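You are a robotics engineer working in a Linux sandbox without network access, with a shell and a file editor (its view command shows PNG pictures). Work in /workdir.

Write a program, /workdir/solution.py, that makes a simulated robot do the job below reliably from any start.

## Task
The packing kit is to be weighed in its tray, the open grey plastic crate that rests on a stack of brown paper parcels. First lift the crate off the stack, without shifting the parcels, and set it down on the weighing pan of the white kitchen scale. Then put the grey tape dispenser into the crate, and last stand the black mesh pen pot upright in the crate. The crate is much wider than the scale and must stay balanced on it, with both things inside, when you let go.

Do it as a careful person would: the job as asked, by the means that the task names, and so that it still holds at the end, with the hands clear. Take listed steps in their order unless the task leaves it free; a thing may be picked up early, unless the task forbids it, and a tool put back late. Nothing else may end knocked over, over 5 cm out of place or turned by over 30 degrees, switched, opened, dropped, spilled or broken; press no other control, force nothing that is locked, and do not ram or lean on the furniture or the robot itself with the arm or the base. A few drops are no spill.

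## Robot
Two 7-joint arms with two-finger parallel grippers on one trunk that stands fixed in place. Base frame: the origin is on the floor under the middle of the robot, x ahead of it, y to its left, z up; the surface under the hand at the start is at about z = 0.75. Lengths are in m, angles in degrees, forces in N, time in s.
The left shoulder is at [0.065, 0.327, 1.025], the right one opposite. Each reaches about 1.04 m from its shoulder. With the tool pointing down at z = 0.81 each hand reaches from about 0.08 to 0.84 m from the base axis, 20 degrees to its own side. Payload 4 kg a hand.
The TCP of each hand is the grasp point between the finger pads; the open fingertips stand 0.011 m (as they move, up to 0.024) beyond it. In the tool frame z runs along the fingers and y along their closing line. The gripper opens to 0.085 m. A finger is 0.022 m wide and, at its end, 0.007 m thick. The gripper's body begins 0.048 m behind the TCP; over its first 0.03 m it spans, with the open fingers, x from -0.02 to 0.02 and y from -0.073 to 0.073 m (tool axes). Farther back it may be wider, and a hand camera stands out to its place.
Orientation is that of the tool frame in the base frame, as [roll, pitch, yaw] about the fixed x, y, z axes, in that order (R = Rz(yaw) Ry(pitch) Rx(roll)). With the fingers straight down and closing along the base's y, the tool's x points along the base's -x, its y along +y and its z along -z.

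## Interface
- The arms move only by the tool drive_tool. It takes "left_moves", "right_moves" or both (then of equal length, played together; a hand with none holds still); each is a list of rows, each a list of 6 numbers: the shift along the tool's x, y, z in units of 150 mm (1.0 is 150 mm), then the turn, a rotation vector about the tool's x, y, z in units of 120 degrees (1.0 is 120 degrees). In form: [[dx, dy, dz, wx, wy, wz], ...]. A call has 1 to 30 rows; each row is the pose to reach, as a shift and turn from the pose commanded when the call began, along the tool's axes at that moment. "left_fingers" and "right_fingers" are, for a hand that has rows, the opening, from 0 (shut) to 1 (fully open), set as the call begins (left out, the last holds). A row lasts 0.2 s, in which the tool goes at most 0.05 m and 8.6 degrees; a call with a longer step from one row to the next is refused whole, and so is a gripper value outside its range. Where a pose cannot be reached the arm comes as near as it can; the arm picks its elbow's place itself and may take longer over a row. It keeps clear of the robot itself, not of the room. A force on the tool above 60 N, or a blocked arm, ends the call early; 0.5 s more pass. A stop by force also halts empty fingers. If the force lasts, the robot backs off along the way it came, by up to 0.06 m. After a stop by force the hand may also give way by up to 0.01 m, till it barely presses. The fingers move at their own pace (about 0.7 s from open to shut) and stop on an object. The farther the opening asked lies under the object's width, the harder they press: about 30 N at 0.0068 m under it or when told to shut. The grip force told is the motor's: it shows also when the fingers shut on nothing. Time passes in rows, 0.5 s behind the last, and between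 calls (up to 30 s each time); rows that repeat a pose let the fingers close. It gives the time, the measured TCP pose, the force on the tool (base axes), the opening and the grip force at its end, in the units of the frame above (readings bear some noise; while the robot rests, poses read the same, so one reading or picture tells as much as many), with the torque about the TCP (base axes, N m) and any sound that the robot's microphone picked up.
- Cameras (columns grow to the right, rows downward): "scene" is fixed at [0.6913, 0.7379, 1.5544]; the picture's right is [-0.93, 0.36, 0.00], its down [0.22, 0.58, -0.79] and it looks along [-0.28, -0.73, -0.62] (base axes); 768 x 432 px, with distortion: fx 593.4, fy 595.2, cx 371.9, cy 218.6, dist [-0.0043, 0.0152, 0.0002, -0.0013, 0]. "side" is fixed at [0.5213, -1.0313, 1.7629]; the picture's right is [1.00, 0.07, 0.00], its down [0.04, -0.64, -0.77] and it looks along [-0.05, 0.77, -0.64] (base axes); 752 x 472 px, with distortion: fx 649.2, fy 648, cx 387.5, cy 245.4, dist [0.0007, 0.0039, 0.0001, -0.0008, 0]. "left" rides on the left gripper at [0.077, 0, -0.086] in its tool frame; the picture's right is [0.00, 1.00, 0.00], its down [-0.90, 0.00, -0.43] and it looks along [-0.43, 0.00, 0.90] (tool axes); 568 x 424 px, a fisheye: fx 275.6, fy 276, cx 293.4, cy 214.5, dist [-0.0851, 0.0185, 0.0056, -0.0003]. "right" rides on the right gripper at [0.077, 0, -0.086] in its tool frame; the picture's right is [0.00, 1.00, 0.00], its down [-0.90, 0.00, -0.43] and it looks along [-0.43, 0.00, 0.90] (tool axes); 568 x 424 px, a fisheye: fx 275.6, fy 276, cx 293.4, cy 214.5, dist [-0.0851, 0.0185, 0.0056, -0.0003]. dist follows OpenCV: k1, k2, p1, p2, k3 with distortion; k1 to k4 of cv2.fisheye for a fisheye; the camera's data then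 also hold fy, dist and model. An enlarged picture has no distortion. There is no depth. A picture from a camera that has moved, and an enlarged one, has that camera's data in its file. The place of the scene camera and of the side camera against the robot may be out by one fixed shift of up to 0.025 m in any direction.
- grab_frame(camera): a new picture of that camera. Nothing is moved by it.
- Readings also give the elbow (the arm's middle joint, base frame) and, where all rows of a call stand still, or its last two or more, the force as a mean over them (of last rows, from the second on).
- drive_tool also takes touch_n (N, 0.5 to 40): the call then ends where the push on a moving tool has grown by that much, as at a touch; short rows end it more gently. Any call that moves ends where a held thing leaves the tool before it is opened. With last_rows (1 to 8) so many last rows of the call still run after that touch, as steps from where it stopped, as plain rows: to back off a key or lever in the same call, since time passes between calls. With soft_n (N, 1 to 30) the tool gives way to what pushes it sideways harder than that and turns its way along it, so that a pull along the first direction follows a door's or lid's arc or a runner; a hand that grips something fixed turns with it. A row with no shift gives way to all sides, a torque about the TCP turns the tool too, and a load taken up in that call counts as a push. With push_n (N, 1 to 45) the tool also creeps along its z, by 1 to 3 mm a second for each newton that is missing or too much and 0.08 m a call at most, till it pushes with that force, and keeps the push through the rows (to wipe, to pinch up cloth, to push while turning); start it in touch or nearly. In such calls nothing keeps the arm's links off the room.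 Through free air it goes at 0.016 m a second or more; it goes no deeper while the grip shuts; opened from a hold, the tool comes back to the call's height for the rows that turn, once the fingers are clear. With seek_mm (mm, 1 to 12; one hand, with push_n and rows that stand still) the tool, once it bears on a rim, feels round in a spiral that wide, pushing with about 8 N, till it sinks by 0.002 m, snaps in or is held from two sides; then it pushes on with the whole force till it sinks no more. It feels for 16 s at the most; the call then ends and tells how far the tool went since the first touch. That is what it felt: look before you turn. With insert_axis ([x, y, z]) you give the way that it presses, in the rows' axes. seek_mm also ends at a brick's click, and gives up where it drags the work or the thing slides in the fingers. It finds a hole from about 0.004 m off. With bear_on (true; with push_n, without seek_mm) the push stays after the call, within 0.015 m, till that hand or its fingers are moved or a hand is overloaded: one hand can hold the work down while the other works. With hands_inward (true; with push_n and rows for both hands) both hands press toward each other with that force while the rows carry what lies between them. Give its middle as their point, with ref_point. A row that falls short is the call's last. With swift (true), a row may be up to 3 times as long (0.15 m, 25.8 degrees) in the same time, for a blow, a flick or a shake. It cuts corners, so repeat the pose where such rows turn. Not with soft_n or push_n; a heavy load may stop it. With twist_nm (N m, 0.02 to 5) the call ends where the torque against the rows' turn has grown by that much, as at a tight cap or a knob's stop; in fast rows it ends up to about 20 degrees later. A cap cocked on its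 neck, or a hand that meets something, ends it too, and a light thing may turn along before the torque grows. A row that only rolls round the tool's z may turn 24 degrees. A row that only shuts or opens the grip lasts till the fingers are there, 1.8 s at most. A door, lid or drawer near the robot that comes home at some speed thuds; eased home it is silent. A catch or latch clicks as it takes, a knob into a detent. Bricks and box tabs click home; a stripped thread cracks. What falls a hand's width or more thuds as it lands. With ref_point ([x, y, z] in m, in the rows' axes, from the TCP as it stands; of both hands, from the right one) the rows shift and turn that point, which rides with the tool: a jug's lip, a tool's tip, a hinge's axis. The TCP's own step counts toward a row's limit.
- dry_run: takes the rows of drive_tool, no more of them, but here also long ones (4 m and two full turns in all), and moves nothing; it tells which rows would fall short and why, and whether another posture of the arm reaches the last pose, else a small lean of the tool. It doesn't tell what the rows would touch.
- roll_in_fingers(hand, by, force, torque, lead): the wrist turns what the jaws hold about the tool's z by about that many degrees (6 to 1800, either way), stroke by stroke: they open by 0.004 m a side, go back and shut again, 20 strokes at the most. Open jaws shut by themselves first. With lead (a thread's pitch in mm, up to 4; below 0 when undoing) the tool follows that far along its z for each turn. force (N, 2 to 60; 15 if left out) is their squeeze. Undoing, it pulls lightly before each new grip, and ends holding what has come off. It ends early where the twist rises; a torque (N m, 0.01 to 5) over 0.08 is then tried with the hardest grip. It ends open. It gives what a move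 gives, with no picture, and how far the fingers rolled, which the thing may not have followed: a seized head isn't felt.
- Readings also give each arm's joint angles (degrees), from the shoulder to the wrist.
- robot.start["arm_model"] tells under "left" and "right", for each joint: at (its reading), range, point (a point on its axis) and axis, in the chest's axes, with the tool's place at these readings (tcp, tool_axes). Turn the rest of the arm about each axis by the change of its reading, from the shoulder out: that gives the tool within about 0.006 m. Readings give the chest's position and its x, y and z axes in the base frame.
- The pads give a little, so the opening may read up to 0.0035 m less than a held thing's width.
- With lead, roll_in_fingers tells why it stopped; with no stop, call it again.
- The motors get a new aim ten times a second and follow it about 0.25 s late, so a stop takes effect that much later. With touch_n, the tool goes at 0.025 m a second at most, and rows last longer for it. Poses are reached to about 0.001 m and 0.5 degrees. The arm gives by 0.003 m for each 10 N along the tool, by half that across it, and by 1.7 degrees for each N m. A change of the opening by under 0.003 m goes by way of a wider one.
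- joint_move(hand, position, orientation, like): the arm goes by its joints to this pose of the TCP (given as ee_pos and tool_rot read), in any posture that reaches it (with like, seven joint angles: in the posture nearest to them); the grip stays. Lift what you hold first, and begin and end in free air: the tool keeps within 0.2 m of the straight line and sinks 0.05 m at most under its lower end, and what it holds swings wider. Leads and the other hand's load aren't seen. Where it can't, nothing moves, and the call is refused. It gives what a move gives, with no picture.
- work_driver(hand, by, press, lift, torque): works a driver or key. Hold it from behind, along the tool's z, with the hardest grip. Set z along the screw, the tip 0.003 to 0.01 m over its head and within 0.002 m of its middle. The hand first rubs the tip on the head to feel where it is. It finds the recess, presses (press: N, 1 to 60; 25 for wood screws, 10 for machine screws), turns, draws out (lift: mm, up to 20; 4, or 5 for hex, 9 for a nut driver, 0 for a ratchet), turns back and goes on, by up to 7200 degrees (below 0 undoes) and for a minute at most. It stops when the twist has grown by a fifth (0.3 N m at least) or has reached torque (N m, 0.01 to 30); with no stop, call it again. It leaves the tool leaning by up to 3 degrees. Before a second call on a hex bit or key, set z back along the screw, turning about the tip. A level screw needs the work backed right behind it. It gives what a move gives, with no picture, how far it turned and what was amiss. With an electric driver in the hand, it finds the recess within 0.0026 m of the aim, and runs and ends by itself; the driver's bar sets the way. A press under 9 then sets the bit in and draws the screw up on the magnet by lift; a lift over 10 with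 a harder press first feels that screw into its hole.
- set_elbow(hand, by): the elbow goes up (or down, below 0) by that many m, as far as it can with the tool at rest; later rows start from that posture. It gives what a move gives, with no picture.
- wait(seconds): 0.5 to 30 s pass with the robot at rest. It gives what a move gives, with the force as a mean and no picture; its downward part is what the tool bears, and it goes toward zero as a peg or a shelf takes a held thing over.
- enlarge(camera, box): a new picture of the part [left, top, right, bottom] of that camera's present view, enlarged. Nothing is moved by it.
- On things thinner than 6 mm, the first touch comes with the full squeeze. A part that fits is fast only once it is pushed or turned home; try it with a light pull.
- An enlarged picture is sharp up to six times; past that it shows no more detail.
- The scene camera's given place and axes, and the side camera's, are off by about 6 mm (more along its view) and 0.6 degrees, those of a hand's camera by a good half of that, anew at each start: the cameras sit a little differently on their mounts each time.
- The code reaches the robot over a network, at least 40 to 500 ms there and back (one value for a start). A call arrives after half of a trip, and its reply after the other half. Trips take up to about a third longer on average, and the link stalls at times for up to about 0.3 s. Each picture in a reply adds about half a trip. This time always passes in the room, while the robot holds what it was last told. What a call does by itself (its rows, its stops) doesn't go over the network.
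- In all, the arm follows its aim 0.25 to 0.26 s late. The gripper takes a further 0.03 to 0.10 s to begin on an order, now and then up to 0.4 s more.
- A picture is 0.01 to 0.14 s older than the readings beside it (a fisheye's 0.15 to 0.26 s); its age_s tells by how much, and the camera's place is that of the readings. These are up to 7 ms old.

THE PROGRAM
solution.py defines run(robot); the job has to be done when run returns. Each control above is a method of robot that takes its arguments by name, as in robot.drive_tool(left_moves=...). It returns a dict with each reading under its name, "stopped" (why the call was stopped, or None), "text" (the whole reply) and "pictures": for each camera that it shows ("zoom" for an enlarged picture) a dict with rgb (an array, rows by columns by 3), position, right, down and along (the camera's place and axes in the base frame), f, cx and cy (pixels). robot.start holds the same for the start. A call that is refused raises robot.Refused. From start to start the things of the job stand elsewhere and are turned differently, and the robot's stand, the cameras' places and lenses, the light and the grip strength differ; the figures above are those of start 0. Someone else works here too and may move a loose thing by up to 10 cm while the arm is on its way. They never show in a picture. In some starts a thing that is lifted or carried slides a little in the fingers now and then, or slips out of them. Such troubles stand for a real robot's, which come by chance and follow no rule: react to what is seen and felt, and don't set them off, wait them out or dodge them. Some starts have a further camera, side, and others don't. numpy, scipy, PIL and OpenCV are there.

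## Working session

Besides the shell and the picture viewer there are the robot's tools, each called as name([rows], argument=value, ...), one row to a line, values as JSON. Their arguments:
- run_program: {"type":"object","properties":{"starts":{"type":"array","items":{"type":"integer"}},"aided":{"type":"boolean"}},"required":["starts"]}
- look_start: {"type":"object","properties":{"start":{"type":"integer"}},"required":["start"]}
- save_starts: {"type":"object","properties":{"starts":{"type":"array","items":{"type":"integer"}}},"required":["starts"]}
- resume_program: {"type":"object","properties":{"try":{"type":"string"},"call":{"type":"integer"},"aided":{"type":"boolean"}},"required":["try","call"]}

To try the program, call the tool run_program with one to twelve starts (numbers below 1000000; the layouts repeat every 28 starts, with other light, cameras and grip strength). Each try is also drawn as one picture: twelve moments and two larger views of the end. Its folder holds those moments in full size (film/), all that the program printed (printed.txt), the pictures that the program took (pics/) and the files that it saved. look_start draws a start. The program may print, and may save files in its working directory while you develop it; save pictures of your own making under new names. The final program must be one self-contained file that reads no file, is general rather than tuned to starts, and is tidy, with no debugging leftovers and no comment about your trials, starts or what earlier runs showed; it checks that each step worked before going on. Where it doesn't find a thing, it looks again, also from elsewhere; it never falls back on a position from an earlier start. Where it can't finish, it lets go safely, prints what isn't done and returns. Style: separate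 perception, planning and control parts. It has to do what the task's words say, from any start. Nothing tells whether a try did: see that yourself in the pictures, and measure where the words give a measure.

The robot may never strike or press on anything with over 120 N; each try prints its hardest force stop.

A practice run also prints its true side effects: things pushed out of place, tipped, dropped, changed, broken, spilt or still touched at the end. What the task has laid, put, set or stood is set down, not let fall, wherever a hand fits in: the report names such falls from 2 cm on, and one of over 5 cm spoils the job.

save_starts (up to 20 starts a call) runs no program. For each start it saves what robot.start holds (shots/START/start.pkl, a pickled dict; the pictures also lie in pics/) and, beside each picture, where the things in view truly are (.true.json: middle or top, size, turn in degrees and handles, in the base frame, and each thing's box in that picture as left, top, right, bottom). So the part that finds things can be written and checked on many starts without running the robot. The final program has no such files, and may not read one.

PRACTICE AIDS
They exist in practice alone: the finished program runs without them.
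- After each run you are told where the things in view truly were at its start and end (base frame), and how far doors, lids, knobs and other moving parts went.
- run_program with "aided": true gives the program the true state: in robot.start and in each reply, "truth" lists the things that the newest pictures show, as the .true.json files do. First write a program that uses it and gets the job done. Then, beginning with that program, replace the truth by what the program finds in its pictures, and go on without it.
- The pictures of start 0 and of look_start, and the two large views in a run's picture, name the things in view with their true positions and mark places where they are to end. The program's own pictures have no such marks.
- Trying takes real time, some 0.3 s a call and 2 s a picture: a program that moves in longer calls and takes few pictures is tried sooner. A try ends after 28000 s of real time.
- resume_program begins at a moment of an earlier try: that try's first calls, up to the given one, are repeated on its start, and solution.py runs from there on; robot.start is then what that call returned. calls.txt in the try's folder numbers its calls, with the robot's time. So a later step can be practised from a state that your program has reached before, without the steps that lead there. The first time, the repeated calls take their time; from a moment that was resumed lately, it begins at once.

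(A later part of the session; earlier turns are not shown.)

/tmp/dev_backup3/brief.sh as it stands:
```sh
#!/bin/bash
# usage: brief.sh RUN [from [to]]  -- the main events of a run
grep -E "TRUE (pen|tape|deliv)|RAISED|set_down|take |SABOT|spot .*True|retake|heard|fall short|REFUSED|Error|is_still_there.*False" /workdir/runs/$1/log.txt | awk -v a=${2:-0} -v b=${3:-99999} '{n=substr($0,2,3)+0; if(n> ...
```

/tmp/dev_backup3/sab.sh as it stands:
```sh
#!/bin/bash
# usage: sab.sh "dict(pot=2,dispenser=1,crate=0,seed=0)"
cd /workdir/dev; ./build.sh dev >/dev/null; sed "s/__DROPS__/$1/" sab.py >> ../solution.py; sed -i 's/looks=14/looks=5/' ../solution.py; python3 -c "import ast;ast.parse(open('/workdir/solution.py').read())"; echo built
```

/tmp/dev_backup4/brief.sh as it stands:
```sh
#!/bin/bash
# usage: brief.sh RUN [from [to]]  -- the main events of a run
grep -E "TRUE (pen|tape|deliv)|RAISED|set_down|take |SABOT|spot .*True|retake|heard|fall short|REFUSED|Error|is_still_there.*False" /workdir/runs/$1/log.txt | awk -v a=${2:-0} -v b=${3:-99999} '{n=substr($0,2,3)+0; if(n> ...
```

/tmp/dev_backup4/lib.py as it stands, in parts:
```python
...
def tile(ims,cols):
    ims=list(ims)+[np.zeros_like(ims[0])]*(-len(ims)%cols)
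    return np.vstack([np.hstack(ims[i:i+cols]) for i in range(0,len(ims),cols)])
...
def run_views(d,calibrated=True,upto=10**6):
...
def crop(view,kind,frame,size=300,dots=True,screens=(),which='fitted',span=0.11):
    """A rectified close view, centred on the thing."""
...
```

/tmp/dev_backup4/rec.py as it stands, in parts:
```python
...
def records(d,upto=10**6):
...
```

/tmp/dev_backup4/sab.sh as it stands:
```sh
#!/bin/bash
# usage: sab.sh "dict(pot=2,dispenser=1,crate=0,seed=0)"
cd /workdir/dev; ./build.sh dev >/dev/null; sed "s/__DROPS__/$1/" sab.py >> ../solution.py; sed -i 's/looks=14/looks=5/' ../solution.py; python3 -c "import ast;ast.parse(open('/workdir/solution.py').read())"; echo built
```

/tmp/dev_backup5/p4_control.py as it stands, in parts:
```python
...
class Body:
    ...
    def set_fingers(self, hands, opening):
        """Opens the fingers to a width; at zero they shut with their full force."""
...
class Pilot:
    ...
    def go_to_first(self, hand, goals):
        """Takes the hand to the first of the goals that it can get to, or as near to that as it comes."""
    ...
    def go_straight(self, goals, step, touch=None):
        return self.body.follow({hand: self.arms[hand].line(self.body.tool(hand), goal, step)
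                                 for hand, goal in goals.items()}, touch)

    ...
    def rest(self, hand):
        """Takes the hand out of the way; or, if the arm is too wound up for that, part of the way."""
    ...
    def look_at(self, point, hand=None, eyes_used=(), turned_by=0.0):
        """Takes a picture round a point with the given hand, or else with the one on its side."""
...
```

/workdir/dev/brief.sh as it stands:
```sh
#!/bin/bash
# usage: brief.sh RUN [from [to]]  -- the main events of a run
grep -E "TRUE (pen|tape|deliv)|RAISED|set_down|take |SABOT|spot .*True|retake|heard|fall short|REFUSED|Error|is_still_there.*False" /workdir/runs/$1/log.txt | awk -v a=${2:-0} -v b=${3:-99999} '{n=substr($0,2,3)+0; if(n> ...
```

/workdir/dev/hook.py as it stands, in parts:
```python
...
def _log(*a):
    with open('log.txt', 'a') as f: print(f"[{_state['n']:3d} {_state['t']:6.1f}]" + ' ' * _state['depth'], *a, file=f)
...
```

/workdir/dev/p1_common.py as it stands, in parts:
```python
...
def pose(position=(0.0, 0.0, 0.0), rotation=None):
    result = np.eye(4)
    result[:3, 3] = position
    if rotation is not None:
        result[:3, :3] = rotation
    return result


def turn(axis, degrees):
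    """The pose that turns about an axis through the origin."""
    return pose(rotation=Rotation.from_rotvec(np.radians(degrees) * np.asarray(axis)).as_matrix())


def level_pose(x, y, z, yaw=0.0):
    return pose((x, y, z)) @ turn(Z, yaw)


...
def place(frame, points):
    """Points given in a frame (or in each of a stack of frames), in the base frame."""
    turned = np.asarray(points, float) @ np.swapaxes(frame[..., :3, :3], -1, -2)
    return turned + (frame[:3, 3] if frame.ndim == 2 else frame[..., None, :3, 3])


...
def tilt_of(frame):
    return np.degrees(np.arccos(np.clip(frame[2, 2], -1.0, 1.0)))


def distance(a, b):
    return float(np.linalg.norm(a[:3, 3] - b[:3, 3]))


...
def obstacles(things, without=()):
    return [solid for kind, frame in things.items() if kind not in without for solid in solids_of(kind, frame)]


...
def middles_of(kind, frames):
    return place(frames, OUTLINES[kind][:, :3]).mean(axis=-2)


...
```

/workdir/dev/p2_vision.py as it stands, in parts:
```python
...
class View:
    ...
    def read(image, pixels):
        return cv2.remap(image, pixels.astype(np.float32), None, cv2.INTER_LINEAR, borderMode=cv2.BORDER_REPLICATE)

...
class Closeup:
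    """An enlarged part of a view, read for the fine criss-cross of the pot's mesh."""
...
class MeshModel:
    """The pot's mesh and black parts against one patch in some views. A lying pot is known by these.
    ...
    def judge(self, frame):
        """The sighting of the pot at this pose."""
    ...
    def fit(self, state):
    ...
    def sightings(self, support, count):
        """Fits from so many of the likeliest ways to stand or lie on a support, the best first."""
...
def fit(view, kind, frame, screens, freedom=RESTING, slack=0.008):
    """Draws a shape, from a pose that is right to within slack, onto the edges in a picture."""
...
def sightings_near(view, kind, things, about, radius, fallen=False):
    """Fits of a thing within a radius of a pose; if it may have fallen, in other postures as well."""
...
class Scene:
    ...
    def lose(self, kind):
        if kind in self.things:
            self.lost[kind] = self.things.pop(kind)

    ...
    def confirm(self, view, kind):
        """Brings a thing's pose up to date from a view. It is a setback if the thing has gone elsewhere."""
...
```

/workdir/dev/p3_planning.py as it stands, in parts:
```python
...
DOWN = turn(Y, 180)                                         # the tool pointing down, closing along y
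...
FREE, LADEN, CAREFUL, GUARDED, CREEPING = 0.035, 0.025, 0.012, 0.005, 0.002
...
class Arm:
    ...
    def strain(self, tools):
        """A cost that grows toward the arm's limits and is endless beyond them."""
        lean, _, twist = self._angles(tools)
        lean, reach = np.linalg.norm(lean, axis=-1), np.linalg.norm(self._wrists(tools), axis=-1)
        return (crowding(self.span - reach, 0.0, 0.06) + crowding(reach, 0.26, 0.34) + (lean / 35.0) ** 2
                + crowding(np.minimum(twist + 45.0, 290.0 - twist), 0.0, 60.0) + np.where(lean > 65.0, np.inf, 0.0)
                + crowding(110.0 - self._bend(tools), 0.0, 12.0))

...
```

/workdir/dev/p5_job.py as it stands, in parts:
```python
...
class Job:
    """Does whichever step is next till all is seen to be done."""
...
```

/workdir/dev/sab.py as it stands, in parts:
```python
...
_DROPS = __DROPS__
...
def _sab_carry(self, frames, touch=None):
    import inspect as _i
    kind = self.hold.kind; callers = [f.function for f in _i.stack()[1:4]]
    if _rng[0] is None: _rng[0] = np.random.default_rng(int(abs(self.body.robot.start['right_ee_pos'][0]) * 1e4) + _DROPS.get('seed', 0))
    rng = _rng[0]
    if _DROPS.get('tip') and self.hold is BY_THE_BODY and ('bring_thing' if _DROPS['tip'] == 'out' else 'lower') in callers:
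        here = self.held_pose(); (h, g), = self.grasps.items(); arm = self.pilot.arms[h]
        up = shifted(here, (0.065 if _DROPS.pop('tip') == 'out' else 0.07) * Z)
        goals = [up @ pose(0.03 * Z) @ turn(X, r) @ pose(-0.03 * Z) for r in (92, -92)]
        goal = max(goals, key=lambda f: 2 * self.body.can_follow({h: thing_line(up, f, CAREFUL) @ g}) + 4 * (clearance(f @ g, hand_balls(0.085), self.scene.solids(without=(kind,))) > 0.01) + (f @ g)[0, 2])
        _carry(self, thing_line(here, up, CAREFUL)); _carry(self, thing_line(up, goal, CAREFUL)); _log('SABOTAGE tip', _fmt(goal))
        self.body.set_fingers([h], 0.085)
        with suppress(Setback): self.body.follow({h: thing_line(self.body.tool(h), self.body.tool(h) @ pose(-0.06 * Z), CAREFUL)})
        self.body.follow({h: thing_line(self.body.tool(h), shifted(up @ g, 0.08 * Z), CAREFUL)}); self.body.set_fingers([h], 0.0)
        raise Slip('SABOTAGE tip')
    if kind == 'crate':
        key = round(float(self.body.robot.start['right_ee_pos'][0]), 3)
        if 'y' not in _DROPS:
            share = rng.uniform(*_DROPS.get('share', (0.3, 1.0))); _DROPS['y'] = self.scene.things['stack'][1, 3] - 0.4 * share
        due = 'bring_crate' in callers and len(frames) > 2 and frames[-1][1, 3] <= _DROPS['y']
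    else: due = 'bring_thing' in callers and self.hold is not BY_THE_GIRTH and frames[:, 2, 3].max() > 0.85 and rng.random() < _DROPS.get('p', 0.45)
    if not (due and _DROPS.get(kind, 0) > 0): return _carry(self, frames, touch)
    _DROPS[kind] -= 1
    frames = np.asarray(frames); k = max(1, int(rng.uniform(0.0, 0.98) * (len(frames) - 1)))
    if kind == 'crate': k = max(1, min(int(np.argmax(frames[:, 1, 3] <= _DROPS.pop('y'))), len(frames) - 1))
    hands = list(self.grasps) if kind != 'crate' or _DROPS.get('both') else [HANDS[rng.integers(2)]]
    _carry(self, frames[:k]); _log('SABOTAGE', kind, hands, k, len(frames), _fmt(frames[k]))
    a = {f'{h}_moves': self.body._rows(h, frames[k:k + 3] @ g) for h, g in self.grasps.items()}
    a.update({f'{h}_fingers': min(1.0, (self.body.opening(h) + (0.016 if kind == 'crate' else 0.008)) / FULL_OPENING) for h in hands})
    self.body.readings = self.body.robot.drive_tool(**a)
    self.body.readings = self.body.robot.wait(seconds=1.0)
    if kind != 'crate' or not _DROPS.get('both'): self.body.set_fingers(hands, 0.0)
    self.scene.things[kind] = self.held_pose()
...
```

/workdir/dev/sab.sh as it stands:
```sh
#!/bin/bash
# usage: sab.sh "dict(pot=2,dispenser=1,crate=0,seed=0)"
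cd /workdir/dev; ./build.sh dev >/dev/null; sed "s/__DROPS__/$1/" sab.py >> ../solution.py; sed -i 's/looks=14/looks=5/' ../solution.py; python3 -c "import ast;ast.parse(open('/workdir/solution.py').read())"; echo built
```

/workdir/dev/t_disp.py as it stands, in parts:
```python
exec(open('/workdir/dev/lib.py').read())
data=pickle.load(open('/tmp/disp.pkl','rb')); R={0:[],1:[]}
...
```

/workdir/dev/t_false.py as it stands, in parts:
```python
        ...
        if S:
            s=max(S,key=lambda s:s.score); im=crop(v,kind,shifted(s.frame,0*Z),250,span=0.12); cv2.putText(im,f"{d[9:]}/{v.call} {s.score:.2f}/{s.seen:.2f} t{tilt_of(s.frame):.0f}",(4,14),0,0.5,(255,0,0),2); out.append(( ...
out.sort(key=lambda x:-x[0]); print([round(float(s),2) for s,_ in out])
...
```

run_program(starts=[13,16], aided=true)

```text
start 13: the program ran to its end; ended at 308 s after 117 calls; force stops 0; side effects: none; picture: runs/030_start13/film.png
truly, at the start (base frame, m): delivery crate middle [0.51, 0.25, 0.92], turned -90.0 degrees; kitchen scale pan top [0.558, -0.15, 0.768], turned -90.0 degrees; tape dispenser middle [0.477, -0.59, 0.786], turned -94.0 degrees; crate top [0.51, 0.25, 0.872], turned -90.0 degrees; pen pot middle [0.794, 0.124, 0.799], turned 162.0 degrees; wrapped pack of box blanks middle [0.51, 0.25, 0.832], turned -90.0 degrees; kitchen scale tare button middle [0.454, -0.205, 0.769], slid to -0.0 (shut 0.0, open 0.002); wrapped pack of box blanks middle [0.51, 0.25, 0.777], turned -90.0 degrees; kitchen scale middle [0.54, -0.15, 0.759], turned -90.0 degrees
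truly, at the end (base frame, m): delivery crate middle [0.608, -0.155, 0.828], turned -80.0 degrees; kitchen scale pan top [0.558, -0.15, 0.768], turned -90.0 degrees; tape dispenser middle [0.569, -0.191, 0.816], turned -46.0 degrees; crate top [0.608, -0.154, 0.78], turned -80.0 degrees; pen pot middle [0.574, -0.068, 0.829], turned 134.0 degrees
truly, parts that move: kitchen scale tare button slides from 0 (shut) to 2 (open) mm: -0 at the start, -0 to -0 on the way, -0 at the end; desk fan vanes turns from 0 (shut) to 180 (open) degrees: -0 at the start, -0 to -0 on the way, -0 at the end; green box blank tuck flap turns from 90 (shut) to 0 (open) degrees: 0 at the start, 0 to 0 on the way, 0 at the end; top green box blank tuck flap turns from 90 (shut) to 0 (open) degrees: -0.1 at the start, -0.1 to -0.1 on the way, -0.1 at the end; top green box blank right dust flap turns from 90 (shut) to 0 (open) degrees: -0 at the start, -0 to -0 on the way, -0 at the end; green box blank right dust flap turns from 90 (shut) to 0 (open) degrees: -0 at the start, -0 to -0 on the way, -0 at the end; green box blank right dust flap turns from 90 (shut) to 0 (open) degrees: -0 at the start, -0 to -0 on the way, -0 at the end; top green box blank lid turns from 90 (shut) to 0 (open) degrees: 0 at the start, 0 to 0 on the way, 0 at the end
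Setback: SABOTAGE tip.
Done: the kit stands in its crate on the scale.

start 16: the program ran to its end; ended at 410 s after 166 calls; force stops 0; side effects: none; picture: runs/030_start16/film.png
truly, at the start (base frame, m): delivery crate middle [0.46, 0.25, 0.92], turned -90.0 degrees; kitchen scale pan top [0.508, -0.15, 0.768], turned -90.0 degrees; tape dispenser middle [0.493, -0.41, 0.786], turned -92.0 degrees; crate top [0.46, 0.25, 0.872], turned -90.0 degrees; pen pot middle [0.7, -0.151, 0.799], turned 87.0 degrees; wrapped pack of box blanks middle [0.46, 0.25, 0.832], turned -90.0 degrees; kitchen scale tare button middle [0.404, -0.205, 0.769], slid to -0.0 (shut 0.0, open 0.002); wrapped pack of box blanks middle [0.46, 0.25, 0.777], turned -90.0 degrees; kitchen scale middle [0.49, -0.15, 0.759], turned -90.0 degrees; desk fan vanes middle [0.843, -0.14, 1.015], turned to -0.0 degrees (shut 0.0, open 180.0)
truly, at the end (base frame, m): delivery crate middle [0.557, -0.152, 0.828], turned -80.0 degrees; kitchen scale pan top [0.508, -0.15, 0.768], turned -90.0 degrees; tape dispenser middle [0.52, -0.187, 0.816], turned -75.0 degrees; crate top [0.557, -0.152, 0.78], turned -80.0 degrees; pen pot middle [0.594, -0.083, 0.829], turned 122.0 degrees; ink pad middle [0.599, -0.555, 0.757], turned -90.0 degrees
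truly, parts that move: kitchen scale tare button slides from 0 (shut) to 2 (open) mm: -0 at the start, -0 to -0 on the way, -0 at the end; desk fan vanes turns from 0 (shut) to 180 (open) degrees: -0 at the start, -0 to -0 on the way, -0 at the end; desk fan speed dial turns from 0 (shut) to 120 (open) degrees: 0 at the start, 0 to 0 on the way, 0 at the end; ink pad lid turns from 0 (shut) to 180 (open) degrees: 180 at the start, 180 to 180 on the way, 180 at the end; top green box blank left dust flap turns from 90 (shut) to 0 (open) degrees: 0 at the start, 0 to 0 on the way, 0 at the end; top green box blank left back hook flap turns from 90 (shut) to 0 (open) degrees: -0 at the start, -0 to -0 on the way, -0 at the end; green box blank left back hook flap turns from 90 (shut) to 0 (open) degrees: -0 at the start, -0 to -0 on the way, -0 at the end; green box blank left back hook flap turns from 90 (shut) to 0 (open) degrees: -0 at the start, -0 to -0 on the way, -0 at the end
The dispenser is set aside first.
Setback: a move was refused: row 1 steps farther than a row can; nothing moved.
The dispenser is set aside first.
The pot is set aside first.
Done: the kit stands in its crate on the scale.
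```

```bash
cd /workdir/dev; ./brief.sh 030_start13 44 70| grep -v "TRUE deliv" | head -8;  ./brief.sh 030_start16 10 90| grep -v "TRUE deliv" | head -24
```

```text
[ 47 121.3] set_down (0.569,-0.188,0.780 y-90.0 t0.0)
[ 49 121.3] ! right hand would fall short: row 16, 17, 18, 19, 20, 21, 22, 23, 24, 25, 26, 27, 28, 29, 30 (row 16: joint 6 at its end (1 is at the sho
[ 52 131.6] SABOTAGE tip (0.507,-0.592,0.846 y-93.5 t92.0)
[ 57 146.9] bring_thing RAISED Slip('SABOTAGE tip')
[ 63 158.1] TRUE tape dispenser [0.46, -0.58, 0.786] -80.0 0
[ 66 163.8] spot dispenser -> True 5.1s
[ 67 163.8] take dispenser
[ 12 48.5] take dispenser
[ 18 64.2] set_down (0.400,-0.495,0.750 y-90.0 t0.0)
[ 19 64.2] ! right hand would fall short: row 16, 17, 18, 19, 20, 21, 22, 23, 24, 25, 26, 27, 28, 29, 30 (row 16: joint 4 at its end (1 is at the shou
[ 20 64.2] ! right hand would fall short: row 18, 19, 20, 21, 22, 23, 24, 25, 26, 27, 28, 29, 30 (row 18: joint 6 at its end (1 is at the shoulder); s
[ 23 71.0] ! REFUSED row 1 steps farther than a row can; nothing moved
[ 23 71.0] bring_thing RAISED Setback('a move was refused: row 1 steps farther than a row can; nothing moved')
[ 23 71.0] set_down (0.493,-0.410,0.750 y-91.6 t0.0)
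[ 33 90.0] transfer RAISED Setback('a move was refused: row 1 steps farther than a row can; nothing moved')
[ 37 95.2] TRUE tape dispenser [0.493, -0.409, 0.786] -91.0 0
[ 38 95.2] take dispenser
[ 45 116.9] set_down (0.400,-0.480,0.750 y-75.0 t0.0)
[ 54 133.4] TRUE tape dispenser [0.4, -0.481, 0.786] -75.0 0
[ 65 169.0] take pot
[ 73 188.1] set_down (0.775,0.060,0.750 y0.0 t0.0)
[ 81 207.9] TRUE pen pot [0.776, 0.062, 0.799] 91.0 0
[ 82 207.9] take crate
```

```bash
cd /workdir/dev; python3 - <<'EOF'
s=open('sab.py').read()
a=s.index("    if _DROPS.get('tip')"); b=s.index("    if kind == 'crate':\n        key")
s=s[:a]+s[b:]+'''
_survey = Job.survey
def _sab_survey(self):
    _survey(self)
    if _DROPS.pop('tip', 0):
        self.pilot.rest('left'); self.scene.confirm(self.pilot.look_at(place(self.things['dispenser'], 0.03 * Z), 'right'), 'dispenser')
        f = self.things['dispenser']; side = min((1, -1), key=lambda s: np.linalg.norm(place(f, (0, 0.08 * s, 0))[:2] - (0.40, -0.55)))
        arm = self.arms['right']
        roll = min((0, 180), key=lambda r: arm.strain(f @ DOWN @ turn(Z, r) @ pose(-0.1 * Z)))
        at = lambda y, z: f @ pose((0.025, side * y, z + 0.024)) @ DOWN @ turn(Z, roll)
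        self.body.set_fingers(['right'], 0.0); self.pilot.go_to_first('right', [at(-0.03, 0.14)])
        for y, z in ((-0.03, 0.06), (0.0, 0.064), (0.03, 0.068), (0.06, 0.062), (0.085, 0.05), (0.085, 0.14)): self.pilot.go_straight({'right': at(y, z)}, GUARDED if z < 0.1 else CAREFUL)
        _log('SABOTAGE tip'); self.scene.lose('dispenser')
Job.survey = _sab_survey
'''
open('sab.py','w').write(s)
EOF
./sab.sh "dict(tip=1)"
```

```text
built
```

run_program(starts=[13,5], aided=true)

```text
start 13: the program ran to its end; ended at 340 s after 130 calls; force stops 0; side effects: none; picture: runs/031_start13/film.png
truly, at the start (base frame, m): delivery crate middle [0.51, 0.25, 0.92], turned -90.0 degrees; kitchen scale pan top [0.558, -0.15, 0.768], turned -90.0 degrees; tape dispenser middle [0.477, -0.59, 0.786], turned -94.0 degrees; crate top [0.51, 0.25, 0.872], turned -90.0 degrees; pen pot middle [0.794, 0.124, 0.799], turned 162.0 degrees; wrapped pack of box blanks middle [0.51, 0.25, 0.832], turned -90.0 degrees; kitchen scale tare button middle [0.454, -0.205, 0.769], slid to -0.0 (shut 0.0, open 0.002); wrapped pack of box blanks middle [0.51, 0.25, 0.777], turned -90.0 degrees; kitchen scale middle [0.54, -0.15, 0.759], turned -90.0 degrees
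truly, at the end (base frame, m): delivery crate middle [0.609, -0.154, 0.828], turned -80.0 degrees; kitchen scale pan top [0.558, -0.15, 0.768], turned -90.0 degrees; tape dispenser middle [0.573, -0.191, 0.816], turned 135.0 degrees; crate top [0.609, -0.154, 0.78], turned -80.0 degrees; pen pot middle [0.577, -0.067, 0.829], turned 134.0 degrees
truly, parts that move: kitchen scale tare button slides from 0 (shut) to 2 (open) mm: -0 at the start, -0 to -0 on the way, -0 at the end; desk fan vanes turns from 0 (shut) to 180 (open) degrees: -0 at the start, -0 to -0 on the way, -0 at the end; ink pad lid turns from 0 (shut) to 180 (open) degrees: 180 at the start, 180 to 180 on the way, 180 at the end; green box blank tuck flap turns from 90 (shut) to 0 (open) degrees: 0 at the start, 0 to 0 on the way, 0 at the end; top green box blank tuck flap turns from 90 (shut) to 0 (open) degrees: -0.1 at the start, -0.1 to -0.1 on the way, -0.1 at the end; top green box blank right dust flap turns from 90 (shut) to 0 (open) degrees: -0 at the start, -0 to -0 on the way, -0 at the end; green box blank right dust flap turns from 90 (shut) to 0 (open) degrees: -0 at the start, -0 to -0 on the way, -0 at the end; green box blank right dust flap turns from 90 (shut) to 0 (open) degrees: -0 at the start, -0 to -0 on the way, -0 at the end
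The dispenser is set aside first.
Done: the kit stands in its crate on the scale.

start 5: the program ran to its end; ended at 287 s after 109 calls; force stops 0; side effects: none; picture: runs/031_start5/film.png
truly, at the start (base frame, m): delivery crate middle [0.51, 0.35, 0.92], turned -90.0 degrees; kitchen scale pan top [0.558, -0.05, 0.768], turned -90.0 degrees; tape dispenser middle [0.424, -0.535, 0.786], turned 100.0 degrees; crate top [0.51, 0.35, 0.872], turned -90.0 degrees; pen pot middle [0.83, 0.182, 0.799], turned -106.0 degrees; kitchen scale tare button middle [0.454, -0.105, 0.769], slid to -0.0 (shut 0.0, open 0.002); wrapped pack of box blanks middle [0.51, 0.35, 0.832], turned -90.0 degrees; kitchen scale middle [0.54, -0.05, 0.759], turned -90.0 degrees; wrapped pack of box blanks middle [0.51, 0.35, 0.777], turned -90.0 degrees
truly, at the end (base frame, m): delivery crate middle [0.611, -0.053, 0.828], turned -81.0 degrees; kitchen scale pan top [0.558, -0.05, 0.768], turned -90.0 degrees; tape dispenser middle [0.571, -0.091, 0.816], turned 106.0 degrees; crate top [0.611, -0.053, 0.78], turned -81.0 degrees; pen pot middle [0.648, 0.004, 0.829], turned -101.0 degrees; wrapped pack of box blanks middle [0.51, 0.35, 0.832], turned -90.0 degrees
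truly, parts that move: kitchen scale tare button slides from 0 (shut) to 2 (open) mm: -0 at the start, -0 to -0 on the way, -0 at the end; desk fan vanes turns from 0 (shut) to 180 (open) degrees: -0 at the start, -0 to -0 on the way, -0 at the end; top green box blank tuck flap turns from 90 (shut) to 0 (open) degrees: -0.1 at the start, -0.1 to -0.1 on the way, -0.1 at the end; green box blank tuck flap turns from 90 (shut) to 0 (open) degrees: 0 at the start, 0 to 0 on the way, 0 at the end; green box blank tuck flap turns from 90 (shut) to 0 (open) degrees: -0 at the start, -0 to -0 on the way, -0 at the end; top green box blank left dust flap turns from 90 (shut) to 0 (open) degrees: 0 at the start, 0 to 0 on the way, 0 at the end; top green box blank lid turns from 90 (shut) to 0 (open) degrees: 0 at the start, 0 to 0 on the way, 0 at the end; ink pad lid turns from 0 (shut) to 180 (open) degrees: 180 at the start, 180 to 180 on the way, 180 at the end
Done: the kit stands in its crate on the scale.
```

```bash
cd /workdir/dev; for r in 031_start13 031_start5; do ./brief.sh $r 10 100| grep -v "TRUE deliv" | head -14; echo; done
```

```text
[ 20 73.1] SABOTAGE tip
[ 24 78.2] TRUE tape dispenser [0.413, -0.586, 0.779] -93.0 90
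[ 24 78.2] spot dispenser -> True 5.0s
[ 25 78.2] take crate
[ 33 100.5] set_down (0.611,-0.149,0.768 y10.0 t0.0)
[ 62 151.6] take dispenser
[ 67 171.8] set_down (0.463,-0.500,0.768 y150.0 t40.0)
[ 80 200.6] TRUE tape dispenser [0.455, -0.51, 0.786] 151.0 0
[ 80 200.6] spot dispenser -> True 5.7s
[ 81 200.6] take dispenser
[ 87 223.3] set_down (0.571,-0.188,0.780 y135.0 t0.0)
[ 99 255.3] TRUE tape dispenser [0.573, -0.191, 0.816] 135.0 0

[ 20 72.8] SABOTAGE tip
[ 24 78.2] TRUE tape dispenser [0.403, -0.631, 0.786] 102.0 0
[ 24 78.2] spot dispenser -> True 4.6s
[ 25 78.2] take crate
[ 33 100.8] set_down (0.610,-0.047,0.768 y9.0 t0.0)
[ 59 146.2] take dispenser
[ 65 165.5] set_down (0.570,-0.087,0.780 y105.0 t0.0)
[ 79 203.2] TRUE tape dispenser [0.571, -0.091, 0.816] 106.0 0
[ 82 216.2] take pot
[ 89 232.3] set_down (0.647,0.000,0.780 y0.0 t0.0)
[ 98 260.6] TRUE pen pot [0.648, 0.004, 0.829] -101.0 0
```

```bash
cd /workdir/dev; python3 - <<'EOF'
s=open('sab.py').read()
s=s.replace("    if not (due and","    if kind != 'crate' and _DROPS.get('over'): due = 'lower' in callers and 0.775 < frames[-1][2, 3] + 0.015 < 0.79\n    if not (due and")
s=s.replace("    if kind == 'crate': k = max","    if _DROPS.get('over'): k = 2\n    if kind == 'crate': k = max")
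open('sab.py','w').write(s)
EOF
./sab.sh "dict(dispenser=1,pot=1,crate=1,both=1,share=(0.93,0.98),over=1)"
```

```text
built
```

run_program(starts=[13,2], aided=true)

```text
start 13: the program ran to its end; ended at 422 s after 201 calls; force stops 0; side effects: pen pot was dropped, not set down; pen pot was let fall 9 cm into its place; picture: runs/032_start13/film.png
truly, at the start (base frame, m): delivery crate middle [0.51, 0.25, 0.92], turned -90.0 degrees; kitchen scale pan top [0.558, -0.15, 0.768], turned -90.0 degrees; tape dispenser middle [0.477, -0.59, 0.786], turned -94.0 degrees; crate top [0.51, 0.25, 0.872], turned -90.0 degrees; pen pot middle [0.794, 0.124, 0.799], turned 162.0 degrees; wrapped pack of box blanks middle [0.51, 0.25, 0.832], turned -90.0 degrees; kitchen scale tare button middle [0.454, -0.205, 0.769], slid to -0.0 (shut 0.0, open 0.002); wrapped pack of box blanks middle [0.51, 0.25, 0.777], turned -90.0 degrees; kitchen scale middle [0.54, -0.15, 0.759], turned -90.0 degrees
truly, at the end (base frame, m): delivery crate middle [0.606, -0.154, 0.828], turned -80.0 degrees; kitchen scale pan top [0.558, -0.15, 0.768], turned -90.0 degrees; tape dispenser middle [0.556, -0.133, 0.816], turned -90.0 degrees; crate top [0.606, -0.154, 0.78], turned -80.0 degrees; pen pot middle [0.662, -0.127, 0.829], turned 173.0 degrees
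truly, parts that move: kitchen scale tare button slides from 0 (shut) to 2 (open) mm: -0 at the start, -0 to -0 on the way, -0 at the end; desk fan vanes turns from 0 (shut) to 180 (open) degrees: -0 at the start, -0 to -0 on the way, -0 at the end; green box blank tuck flap turns from 90 (shut) to 0 (open) degrees: 0 at the start, 0 to 0 on the way, 0 at the end; top green box blank tuck flap turns from 90 (shut) to 0 (open) degrees: -0.1 at the start, -0.1 to -0.1 on the way, -0.1 at the end; top green box blank right dust flap turns from 90 (shut) to 0 (open) degrees: -0 at the start, -0 to -0 on the way, -0 at the end; green box blank right dust flap turns from 90 (shut) to 0 (open) degrees: -0 at the start, -0 to -0 on the way, -0 at the end; green box blank right dust flap turns from 90 (shut) to 0 (open) degrees: -0 at the start, -0 to -0 on the way, -0 at the end; top green box blank lid turns from 90 (shut) to 0 (open) degrees: 0 at the start, 0 to 0 on the way, 0 at the end
Setback: SABOTAGE slip 0.
Setback: SABOTAGE slip 0.
Setback: SABOTAGE slip 0.
Done: the kit stands in its crate on the scale.

start 2: the program ran to its end; ended at 839 s after 598 calls; force stops 0; side effects: crate was dropped, not set down; delivery crate was let fall 7 cm into its place; picture: runs/032_start2/film.png
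truly, at the start (base frame, m): delivery crate middle [0.41, 0.3, 0.92], turned -90.0 degrees; kitchen scale pan top [0.458, -0.1, 0.768], turned -90.0 degrees; tape dispenser middle [0.428, -0.451, 0.786], turned 53.0 degrees; crate top [0.41, 0.3, 0.872], turned -90.0 degrees; pen pot middle [0.65, 0.154, 0.799], turned 153.0 degrees; wrapped pack of box blanks middle [0.41, 0.3, 0.832], turned -90.0 degrees; desk fan vanes middle [0.793, -0.09, 1.015], turned to -0.0 degrees (shut 0.0, open 180.0); kitchen scale middle [0.44, -0.1, 0.759], turned -90.0 degrees; kitchen scale tare button middle [0.354, -0.155, 0.769], slid to -0.0 (shut 0.0, open 0.002); wrapped pack of box blanks middle [0.41, 0.3, 0.777], turned -90.0 degrees
truly, at the end (base frame, m): delivery crate middle [0.506, -0.103, 0.828], turned -80.0 degrees; kitchen scale pan top [0.458, -0.1, 0.768], turned -90.0 degrees; tape dispenser middle [0.453, -0.08, 0.816], turned 75.0 degrees; crate top [0.506, -0.103, 0.78], turned -80.0 degrees; pen pot middle [0.549, -0.095, 0.829], turned -169.0 degrees; wrapped pack of box blanks middle [0.41, 0.3, 0.832], turned -90.0 degrees; ink pad middle [0.549, -0.505, 0.757], turned -90.0 degrees; marker pen middle [0.58, -0.62, 0.759], turned -2.0 degrees; sponge middle [0.58, -0.72, 0.766]
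truly, parts that move: desk fan vanes turns from 0 (shut) to 180 (open) degrees: -0 at the start, -0 to -0 on the way, -0 at the end; kitchen scale tare button slides from 0 (shut) to 2 (open) mm: -0 at the start, -0 to 1.6 on the way, -0 at the end; desk fan speed dial turns from 0 (shut) to 120 (open) degrees: 0 at the start, 0 to 0 on the way, 0 at the end; top green box blank tuck flap turns from 90 (shut) to 0 (open) degrees: -0.1 at the start, -0.1 to -0.1 on the way, -0.1 at the end; green box blank tuck flap turns from 90 (shut) to 0 (open) degrees: 0 at the start, 0 to 0 on the way, 0 at the end; top green box blank left dust flap turns from 90 (shut) to 0 (open) degrees: 0 at the start, 0 to 0 on the way, 0 at the end; top green box blank left back hook flap turns from 90 (shut) to 0 (open) degrees: -0 at the start, -0 to -0 on the way, -0 at the end; green box blank left back hook flap turns from 90 (shut) to 0 (open) degrees: -0 at the start, -0 to -0 on the way, -0 at the end
The pot is set aside first.
Setback: SABOTAGE slip 0.
Setback: SABOTAGE slip 0.
Setback: SABOTAGE slip 0.
Setback: the pot isn't seen where it was.
The crate goes back onto the parcels for now: the pot may be leaning on it.
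Setback: the pot is nowhere to be seen.
Setback: the pot isn't seen where it was.
Done: the kit stands in its crate on the scale.
```

```bash
cd /workdir/dev; ./brief.sh 032_start13 14 | cut -c1-110 | head -40; echo; ./brief.sh 032_start2 30 | cut -c1-110 | head -70
```

```text
[ 15 53.0] set_down (0.611,-0.149,0.768 y10.0 t0.0)
[ 17 55.4] TRUE delivery crate [0.51, 0.25, 0.949] -90.0 0
[ 19 59.4] TRUE delivery crate [0.56, 0.048, 0.95] -85.0 0
[ 20 62.3] SABOTAGE crate ['left', 'right'] 8 9 (0.611,-0.149,0.890 y10.0 t0.0)
[ 22 65.2] bring_crate RAISED Slip('SABOTAGE slip 0')
[ 23 70.0] lower RAISED Slip('the fingers have lost their hold on the crate')
[ 31 84.9] TRUE delivery crate [0.626, -0.155, 0.828] -78.0 0
[ 31 84.9] spot crate -> True 45.2s
[ 32 84.9] take crate
[ 40 130.8] set_down (0.611,-0.149,0.768 y10.0 t0.0)
[ 42 136.8] TRUE delivery crate [0.624, -0.155, 0.95] -78.0 0
[ 44 138.3] TRUE delivery crate [0.616, -0.156, 0.95] -79.0 1
[ 46 139.7] TRUE delivery crate [0.609, -0.153, 0.951] -80.0 1
[ 62 171.6] TRUE delivery crate [0.609, -0.155, 0.828] -80.0 0
[ 66 175.4] take dispenser
[ 72 194.1] set_down (0.571,-0.189,0.780 y-90.0 t0.0)
[ 77 211.1] SABOTAGE dispenser ['right'] 2 41 (0.569,-0.190,0.889 y-90.0 t0.1)
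[ 78 212.3] ! ['heard: thud']
[ 80 216.0] lower RAISED Slip('SABOTAGE slip 0')
[ 86 225.1] TRUE delivery crate [0.606, -0.155, 0.828] -80.0 0
[ 86 225.1] TRUE tape dispenser [0.566, -0.188, 0.816] -90.0 0
[ 89 228.7] spot dispenser -> True 9.5s
[ 90 228.7] take dispenser
[ 96 252.6] set_down (0.556,-0.132,0.780 y-90.0 t0.0)
[106 274.9] TRUE delivery crate [0.606, -0.154, 0.828] -80.0 0
[106 274.9] TRUE tape dispenser [0.556, -0.133, 0.816] -90.0 0
[109 287.2] take pot
[116 304.4] set_down (0.657,-0.100,0.780 y0.0 t0.0)
[120 319.9] SABOTAGE pot ['left'] 2 42 (0.656,-0.099,0.890 y-0.2 t0.1)
[123 324.5] lower RAISED Slip('SABOTAGE slip 0')
[131 342.8] TRUE pen pot [0.658, -0.058, 0.829] 172.0 0
[164 355.5] spot pot -> True 3.1s
[177 363.6] take pot
[184 385.0] set_down (0.661,-0.127,0.780 y0.0 t0.0)
[192 404.0] TRUE pen pot [0.662, -0.127, 0.829] 173.0 0

[ 36 98.5] set_down (0.511,-0.099,0.768 y10.0 t0.0)
[ 38 101.0] TRUE delivery crate [0.41, 0.3, 0.949] -90.0 0
[ 40 104.7] TRUE delivery crate [0.459, 0.097, 0.95] -85.0 0
[ 41 107.5] SABOTAGE crate ['left', 'right'] 7 9 (0.505,-0.076,0.889 y9.4 t0.1)
[ 42 108.5] ! ['heard: click']
[ 43 110.1] bring_crate RAISED Slip('SABOTAGE slip 0')
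[ 44 115.1] lower RAISED Slip('the fingers have lost their hold on the crate')
[ 52 129.9] TRUE delivery crate [0.499, -0.133, 0.828] -86.0 0
[ 52 129.9] spot crate -> True 43.6s
[ 53 129.9] take crate
[ 61 176.6] set_down (0.511,-0.099,0.768 y10.0 t0.0)
[ 63 182.8] TRUE delivery crate [0.498, -0.134, 0.95] -86.0 1
[ 65 184.6] TRUE delivery crate [0.504, -0.119, 0.951] -83.0 0
[ 67 186.4] TRUE delivery crate [0.509, -0.102, 0.951] -80.0 1
[ 85 220.7] TRUE delivery crate [0.508, -0.103, 0.828] -80.0 0
[ 89 224.6] take dispenser
[ 95 243.3] set_down (0.470,-0.138,0.780 y75.0 t0.0)
[ 99 259.4] SABOTAGE dispenser ['right'] 2 42 (0.469,-0.136,0.892 y74.9 t0.2)
[100 260.7] ! ['heard: thud']
[102 264.5] lower RAISED Slip('SABOTAGE slip 0')
[108 273.7] TRUE delivery crate [0.508, -0.102, 0.828] -80.0 0
[108 273.7] TRUE tape dispenser [0.47, -0.136, 0.816] 76.0 0
[111 277.1] spot dispenser -> True 8.9s
[114 293.4] take dispenser
[121 311.4] set_down (0.456,-0.080,0.780 y75.0 t0.0)
[133 336.4] TRUE tape dispenser [0.456, -0.08, 0.816] 76.0 0
[134 336.4] take pot
[141 362.5] set_down (0.559,-0.061,0.780 y30.0 t0.0)
[145 378.5] SABOTAGE pot ['left'] 2 42 (0.560,-0.062,0.890 y29.9 t0.2)
[146 379.8] ! ['heard: thud']
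[148 383.2] lower RAISED Slip('SABOTAGE slip 0')
[155 398.4] TRUE pen pot [0.568, -0.033, 0.829] -172.0 0
[188 413.3] spot pot -> True 2.8s
[201 423.3] take pot
[204 439.9] confirm <view right 204> pot RAISED Setback("the pot isn't seen where it was")
[280 496.5] find RAISED Setback('the pot is nowhere to be seen')
[281 496.5] take crate
[316 521.6] set_down (0.407,0.301,0.860 y0.4 t0.0)
[318 527.6] TRUE delivery crate [0.508, -0.103, 0.95] -80.0 0
[318 527.6] TRUE tape dispenser [0.455, -0.08, 0.938] 75.0 0
[318 527.6] TRUE pen pot [0.568, -0.034, 0.951] -172.0 0
[329 532.9] TRUE delivery crate [0.455, 0.099, 0.95] -85.0 2
[329 532.9] TRUE tape dispenser [0.405, 0.126, 0.937] 71.0 2
[329 532.9] TRUE pen pot [0.52, 0.162, 0.954] -177.0 2
[340 538.4] TRUE delivery crate [0.408, 0.299, 0.95] -90.0 2
[340 538.4] TRUE tape dispenser [0.36, 0.33, 0.937] 66.0 2
[340 538.4] TRUE pen pot [0.478, 0.356, 0.954] 178.0 2
[364 569.3] TRUE delivery crate [0.404, 0.299, 0.92] -90.0 0
[364 569.3] TRUE tape dispenser [0.356, 0.33, 0.908] 65.0 0
[364 569.3] TRUE pen pot [0.475, 0.356, 0.921] 178.0 0
[414 607.6] spot pot -> True 2.9s
[429 625.3] spot dispenser -> True 7.1s
[430 625.3] take crate
[439 653.5] set_down (0.511,-0.099,0.768 y10.0 t0.0)
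[441 656.0] TRUE delivery crate [0.405, 0.3, 0.949] -90.0 0
[441 656.0] TRUE tape dispenser [0.357, 0.331, 0.937] 65.0 0
[441 656.0] TRUE pen pot [0.475, 0.357, 0.95] 178.0 0
[443 660.0] TRUE delivery crate [0.457, 0.096, 0.951] -85.0 0
[443 660.0] TRUE tape dispenser [0.407, 0.123, 0.938] 70.0 0
[443 660.0] TRUE pen pot [0.523, 0.158, 0.952] -177.0 0
[445 663.2] TRUE delivery crate [0.51, -0.101, 0.95] -80.0 2
[445 663.2] TRUE tape dispenser [0.457, -0.078, 0.937] 76.0 2
[445 663.2] TRUE pen pot [0.569, -0.032, 0.954] -172.0 2
[463 697.2] TRUE delivery crate [0.506, -0.103, 0.828] -80.0 0
[463 697.2] TRUE tape dispenser [0.453, -0.08, 0.816] 75.0 0
[463 697.2] TRUE pen pot [0.566, -0.034, 0.829] -172.0 0
[508 715.2] spot dispenser -> True 10.2s
[520 730.6] spot pot -> True 2.3s
[533 741.0] take pot
[536 757.2] confirm <view right 536> pot RAISED Setback("the pot isn't seen where it was")
```

```bash
cd /workdir/dev; awk '{n=substr($0,2,3)+0; if((n>=155&&n<=222)||(n>=518&&n<=575)) print}' ../runs/032_start2/log.txt | grep -E "pot" | sed -E 's/ +/ /g' | cut -c1-150 | head -30; cat > /tmp/v7.py <<'EOF'
exec(open('/workdir/dev/lib.py').read())
V=[v for v in run_views('032_start2',upto=300) if 155<=v.call and 'pot' in v.true]
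ims=[]
for v in V:
    f=v.true['pot']; scr=obstacles(v.known,without=('pot',))
    if distance(v.frame,f)>0.55: continue
    s=fit(v,'pot',f,scr)
    t=crop(v,'pot',f,260,dots=False,span=0.09); cv2.putText(t,f"{v.call} {s.score:.2f}/{s.seen:.2f}",(5,15),0,0.5,(0,255,255)); ims.append(t)
cv2.imwrite('/tmp/v2.png',tile(ims[:10],5))
EOF
python3 /tmp/v7.py
```

```text
[155 398.4] TRUE pen pot [0.568, -0.033, 0.829] -172.0 0
[164 398.4] find pot
[164 398.4] spot pot -> False 
[176 405.7] spot pot -> False 2.1s
[188 413.3] spot pot -> True 2.8s
[200 423.3] pack pot
[200 423.3] transfer pot
[201 423.3] take pot
[204 439.9] track <view right 204> pot -> None 
[204 439.9] recognise <view right 204> pot (0.5971,-0.0206,0.7931 y0.0 t0.0) 0.1300 -> None 
[204 439.9] confirm <view right 204> pot RAISED Setback("the pot isn't seen where it was")
[204 439.9] take RAISED Setback("the pot isn't seen where it was")
[204 439.9] transfer RAISED Setback("the pot isn't seen where it was")
[204 439.9] pack RAISED Setback("the pot isn't seen where it was")
[217 446.0] find pot
[217 446.0] spot pot -> False 
[520 730.6] spot pot -> True 2.3s
[532 741.0] pack pot
[532 741.0] transfer pot
[533 741.0] take pot
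[536 757.2] track <view right 536> pot -> None 
[536 757.2] recognise <view right 536> pot (0.5964,-0.0182,0.7870 y0.0 t0.0) 0.1300 -> None 
[536 757.2] confirm <view right 536> pot RAISED Setback("the pot isn't seen where it was")
[536 757.2] take RAISED Setback("the pot isn't seen where it was")
[536 757.2] transfer RAISED Setback("the pot isn't seen where it was")
[536 757.2] pack RAISED Setback("the pot isn't seen where it was")
[549 763.4] find pot
[549 763.4] spot pot -> False 
[561 771.4] spot pot -> False 1.5s
[573 778.5] spot pot -> True 2.1s
```

View /tmp/v2.png

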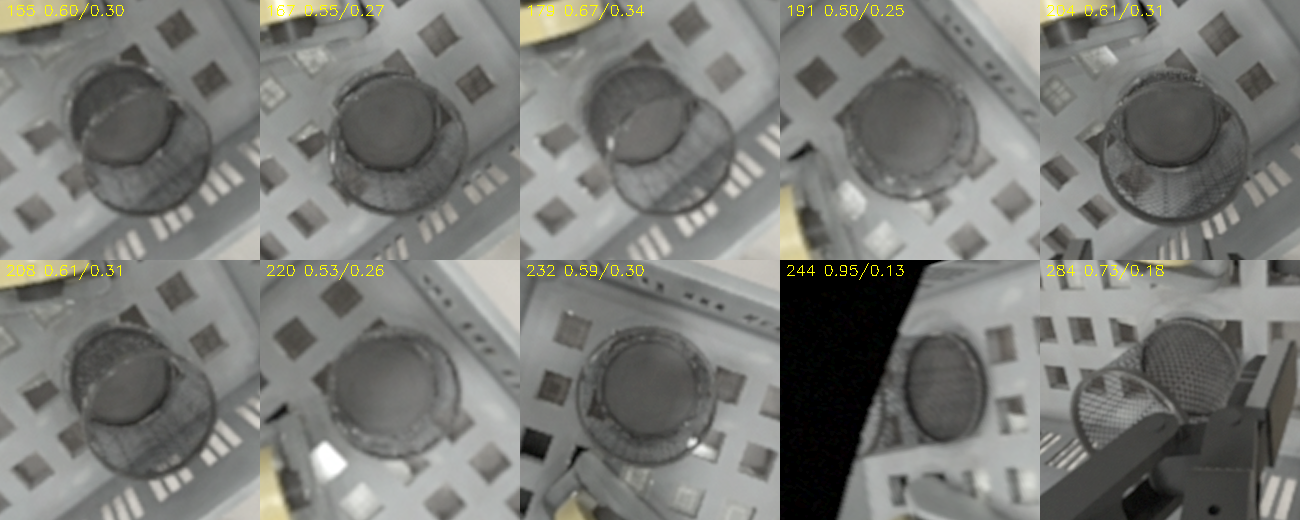

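```bash
cd /workdir/dev; cat >> lib.py <<'EOF'

def with_closeups(d,V):
    by={v.call:v for v in V}; last=None
    for n,(name,a,rep) in enumerate(records('/workdir/runs/'+d,max(by)+10)):
        if name=='grab_frame': last=by.get(n)
        if name=='enlarge' and last is not None and isinstance(rep,dict): last.closeups.append(Closeup(last,rep['pictures']['zoom']))
    return V
EOF
cat > /tmp/v8.py <<'EOF'
exec(open('/workdir/dev/lib.py').read())
V=with_closeups('032_start2',[v for v in run_views('032_start2',upto=245) if 155<=v.call<=235 and v.call!=204])
def show(s,f): return f"{s.score:.2f}/{s.seen:.2f} d{1000*np.linalg.norm((middles_of('pot',s.frame)-middles_of('pot',f))[:2]):.0f} t{tilt_of(s.frame):.0f}"
for v in V:
    f=v.true['pot']; things={k:x for k,x in v.known.items() if k!='pot'}
    r=sorted(sightings_near(v,'pot',things,level_pose(*(v.eye+0.15*v.frame[:3,2])),0.5,True),key=lambda s:-s.merit)
    print(v.call,len(v.closeups),[show(s,f) for s in r[:5]])
B={v.call:v for v in V}
for pair in ((179,191),(167,179),(208,220),(220,232)):
    m=MeshModel([B[c] for c in pair],middles_of('pot',f)+(0.01,0.01,0),obstacles(things))
    print(pair,[show(s,f) for s in m.sightings(0.78,8)[:4]],show(m.judge(f),f))
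EOF
python3 /tmp/v8.py
```

```text
155 9 ['0.58/0.68 d45 t91', '0.60/0.30 d1 t0', '0.37/0.19 d462 t0', '0.30/0.15 d335 t0', '0.28/0.14 d417 t0']
167 9 ['0.55/0.27 d1 t0', '0.39/0.19 d458 t0', '0.26/0.13 d324 t0', '0.26/0.13 d314 t0', '0.24/0.12 d50 t0']
179 9 ['0.64/0.66 d47 t79', '0.67/0.34 d1 t0', '0.39/0.19 d460 t0', '0.34/0.17 d333 t0', '0.29/0.11 d130 t0']
191 9 ['0.52/1.00 d400 t84', '0.49/0.25 d1 t0', '0.32/0.16 d503 t0', '0.35/0.10 d334 t0', '0.25/0.12 d76 t0']
208 9 ['0.63/0.70 d46 t90', '0.61/0.31 d1 t0', '0.51/0.13 d419 t0', '0.31/0.15 d330 t0', '0.24/0.12 d326 t0']
220 9 ['0.59/1.00 d439 t79', '0.52/1.00 d425 t87', '0.53/0.26 d2 t0', '0.31/0.16 d507 t0', '0.27/0.14 d510 t0']
232 9 ['0.60/0.30 d1 t0', '0.34/0.17 d427 t0', '0.32/0.16 d496 t0', '0.28/0.14 d16 t0', '0.28/0.13 d334 t0']
(179, 191) ['0.75/0.82 d1 t0', '0.44/0.86 d47 t56', '0.44/0.86 d48 t57', '0.42/1.00 d5 t55'] 0.74/0.82 d0 t0
(167, 179) ['0.82/0.96 d1 t1', '0.48/1.00 d2 t68', '0.47/1.00 d3 t72', '0.42/0.88 d37 t94'] 0.79/0.94 d0 t0
(208, 220) ['0.72/0.78 d0 t0', '0.42/0.86 d43 t55', '0.41/1.00 d3 t57', '0.40/1.00 d2 t57'] 0.72/0.76 d0 t0
(220, 232) ['0.64/0.49 d2 t0', '0.39/0.84 d47 t57', '0.38/0.84 d53 t55', '0.37/0.85 d60 t54'] 0.59/0.51 d0 t0
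```

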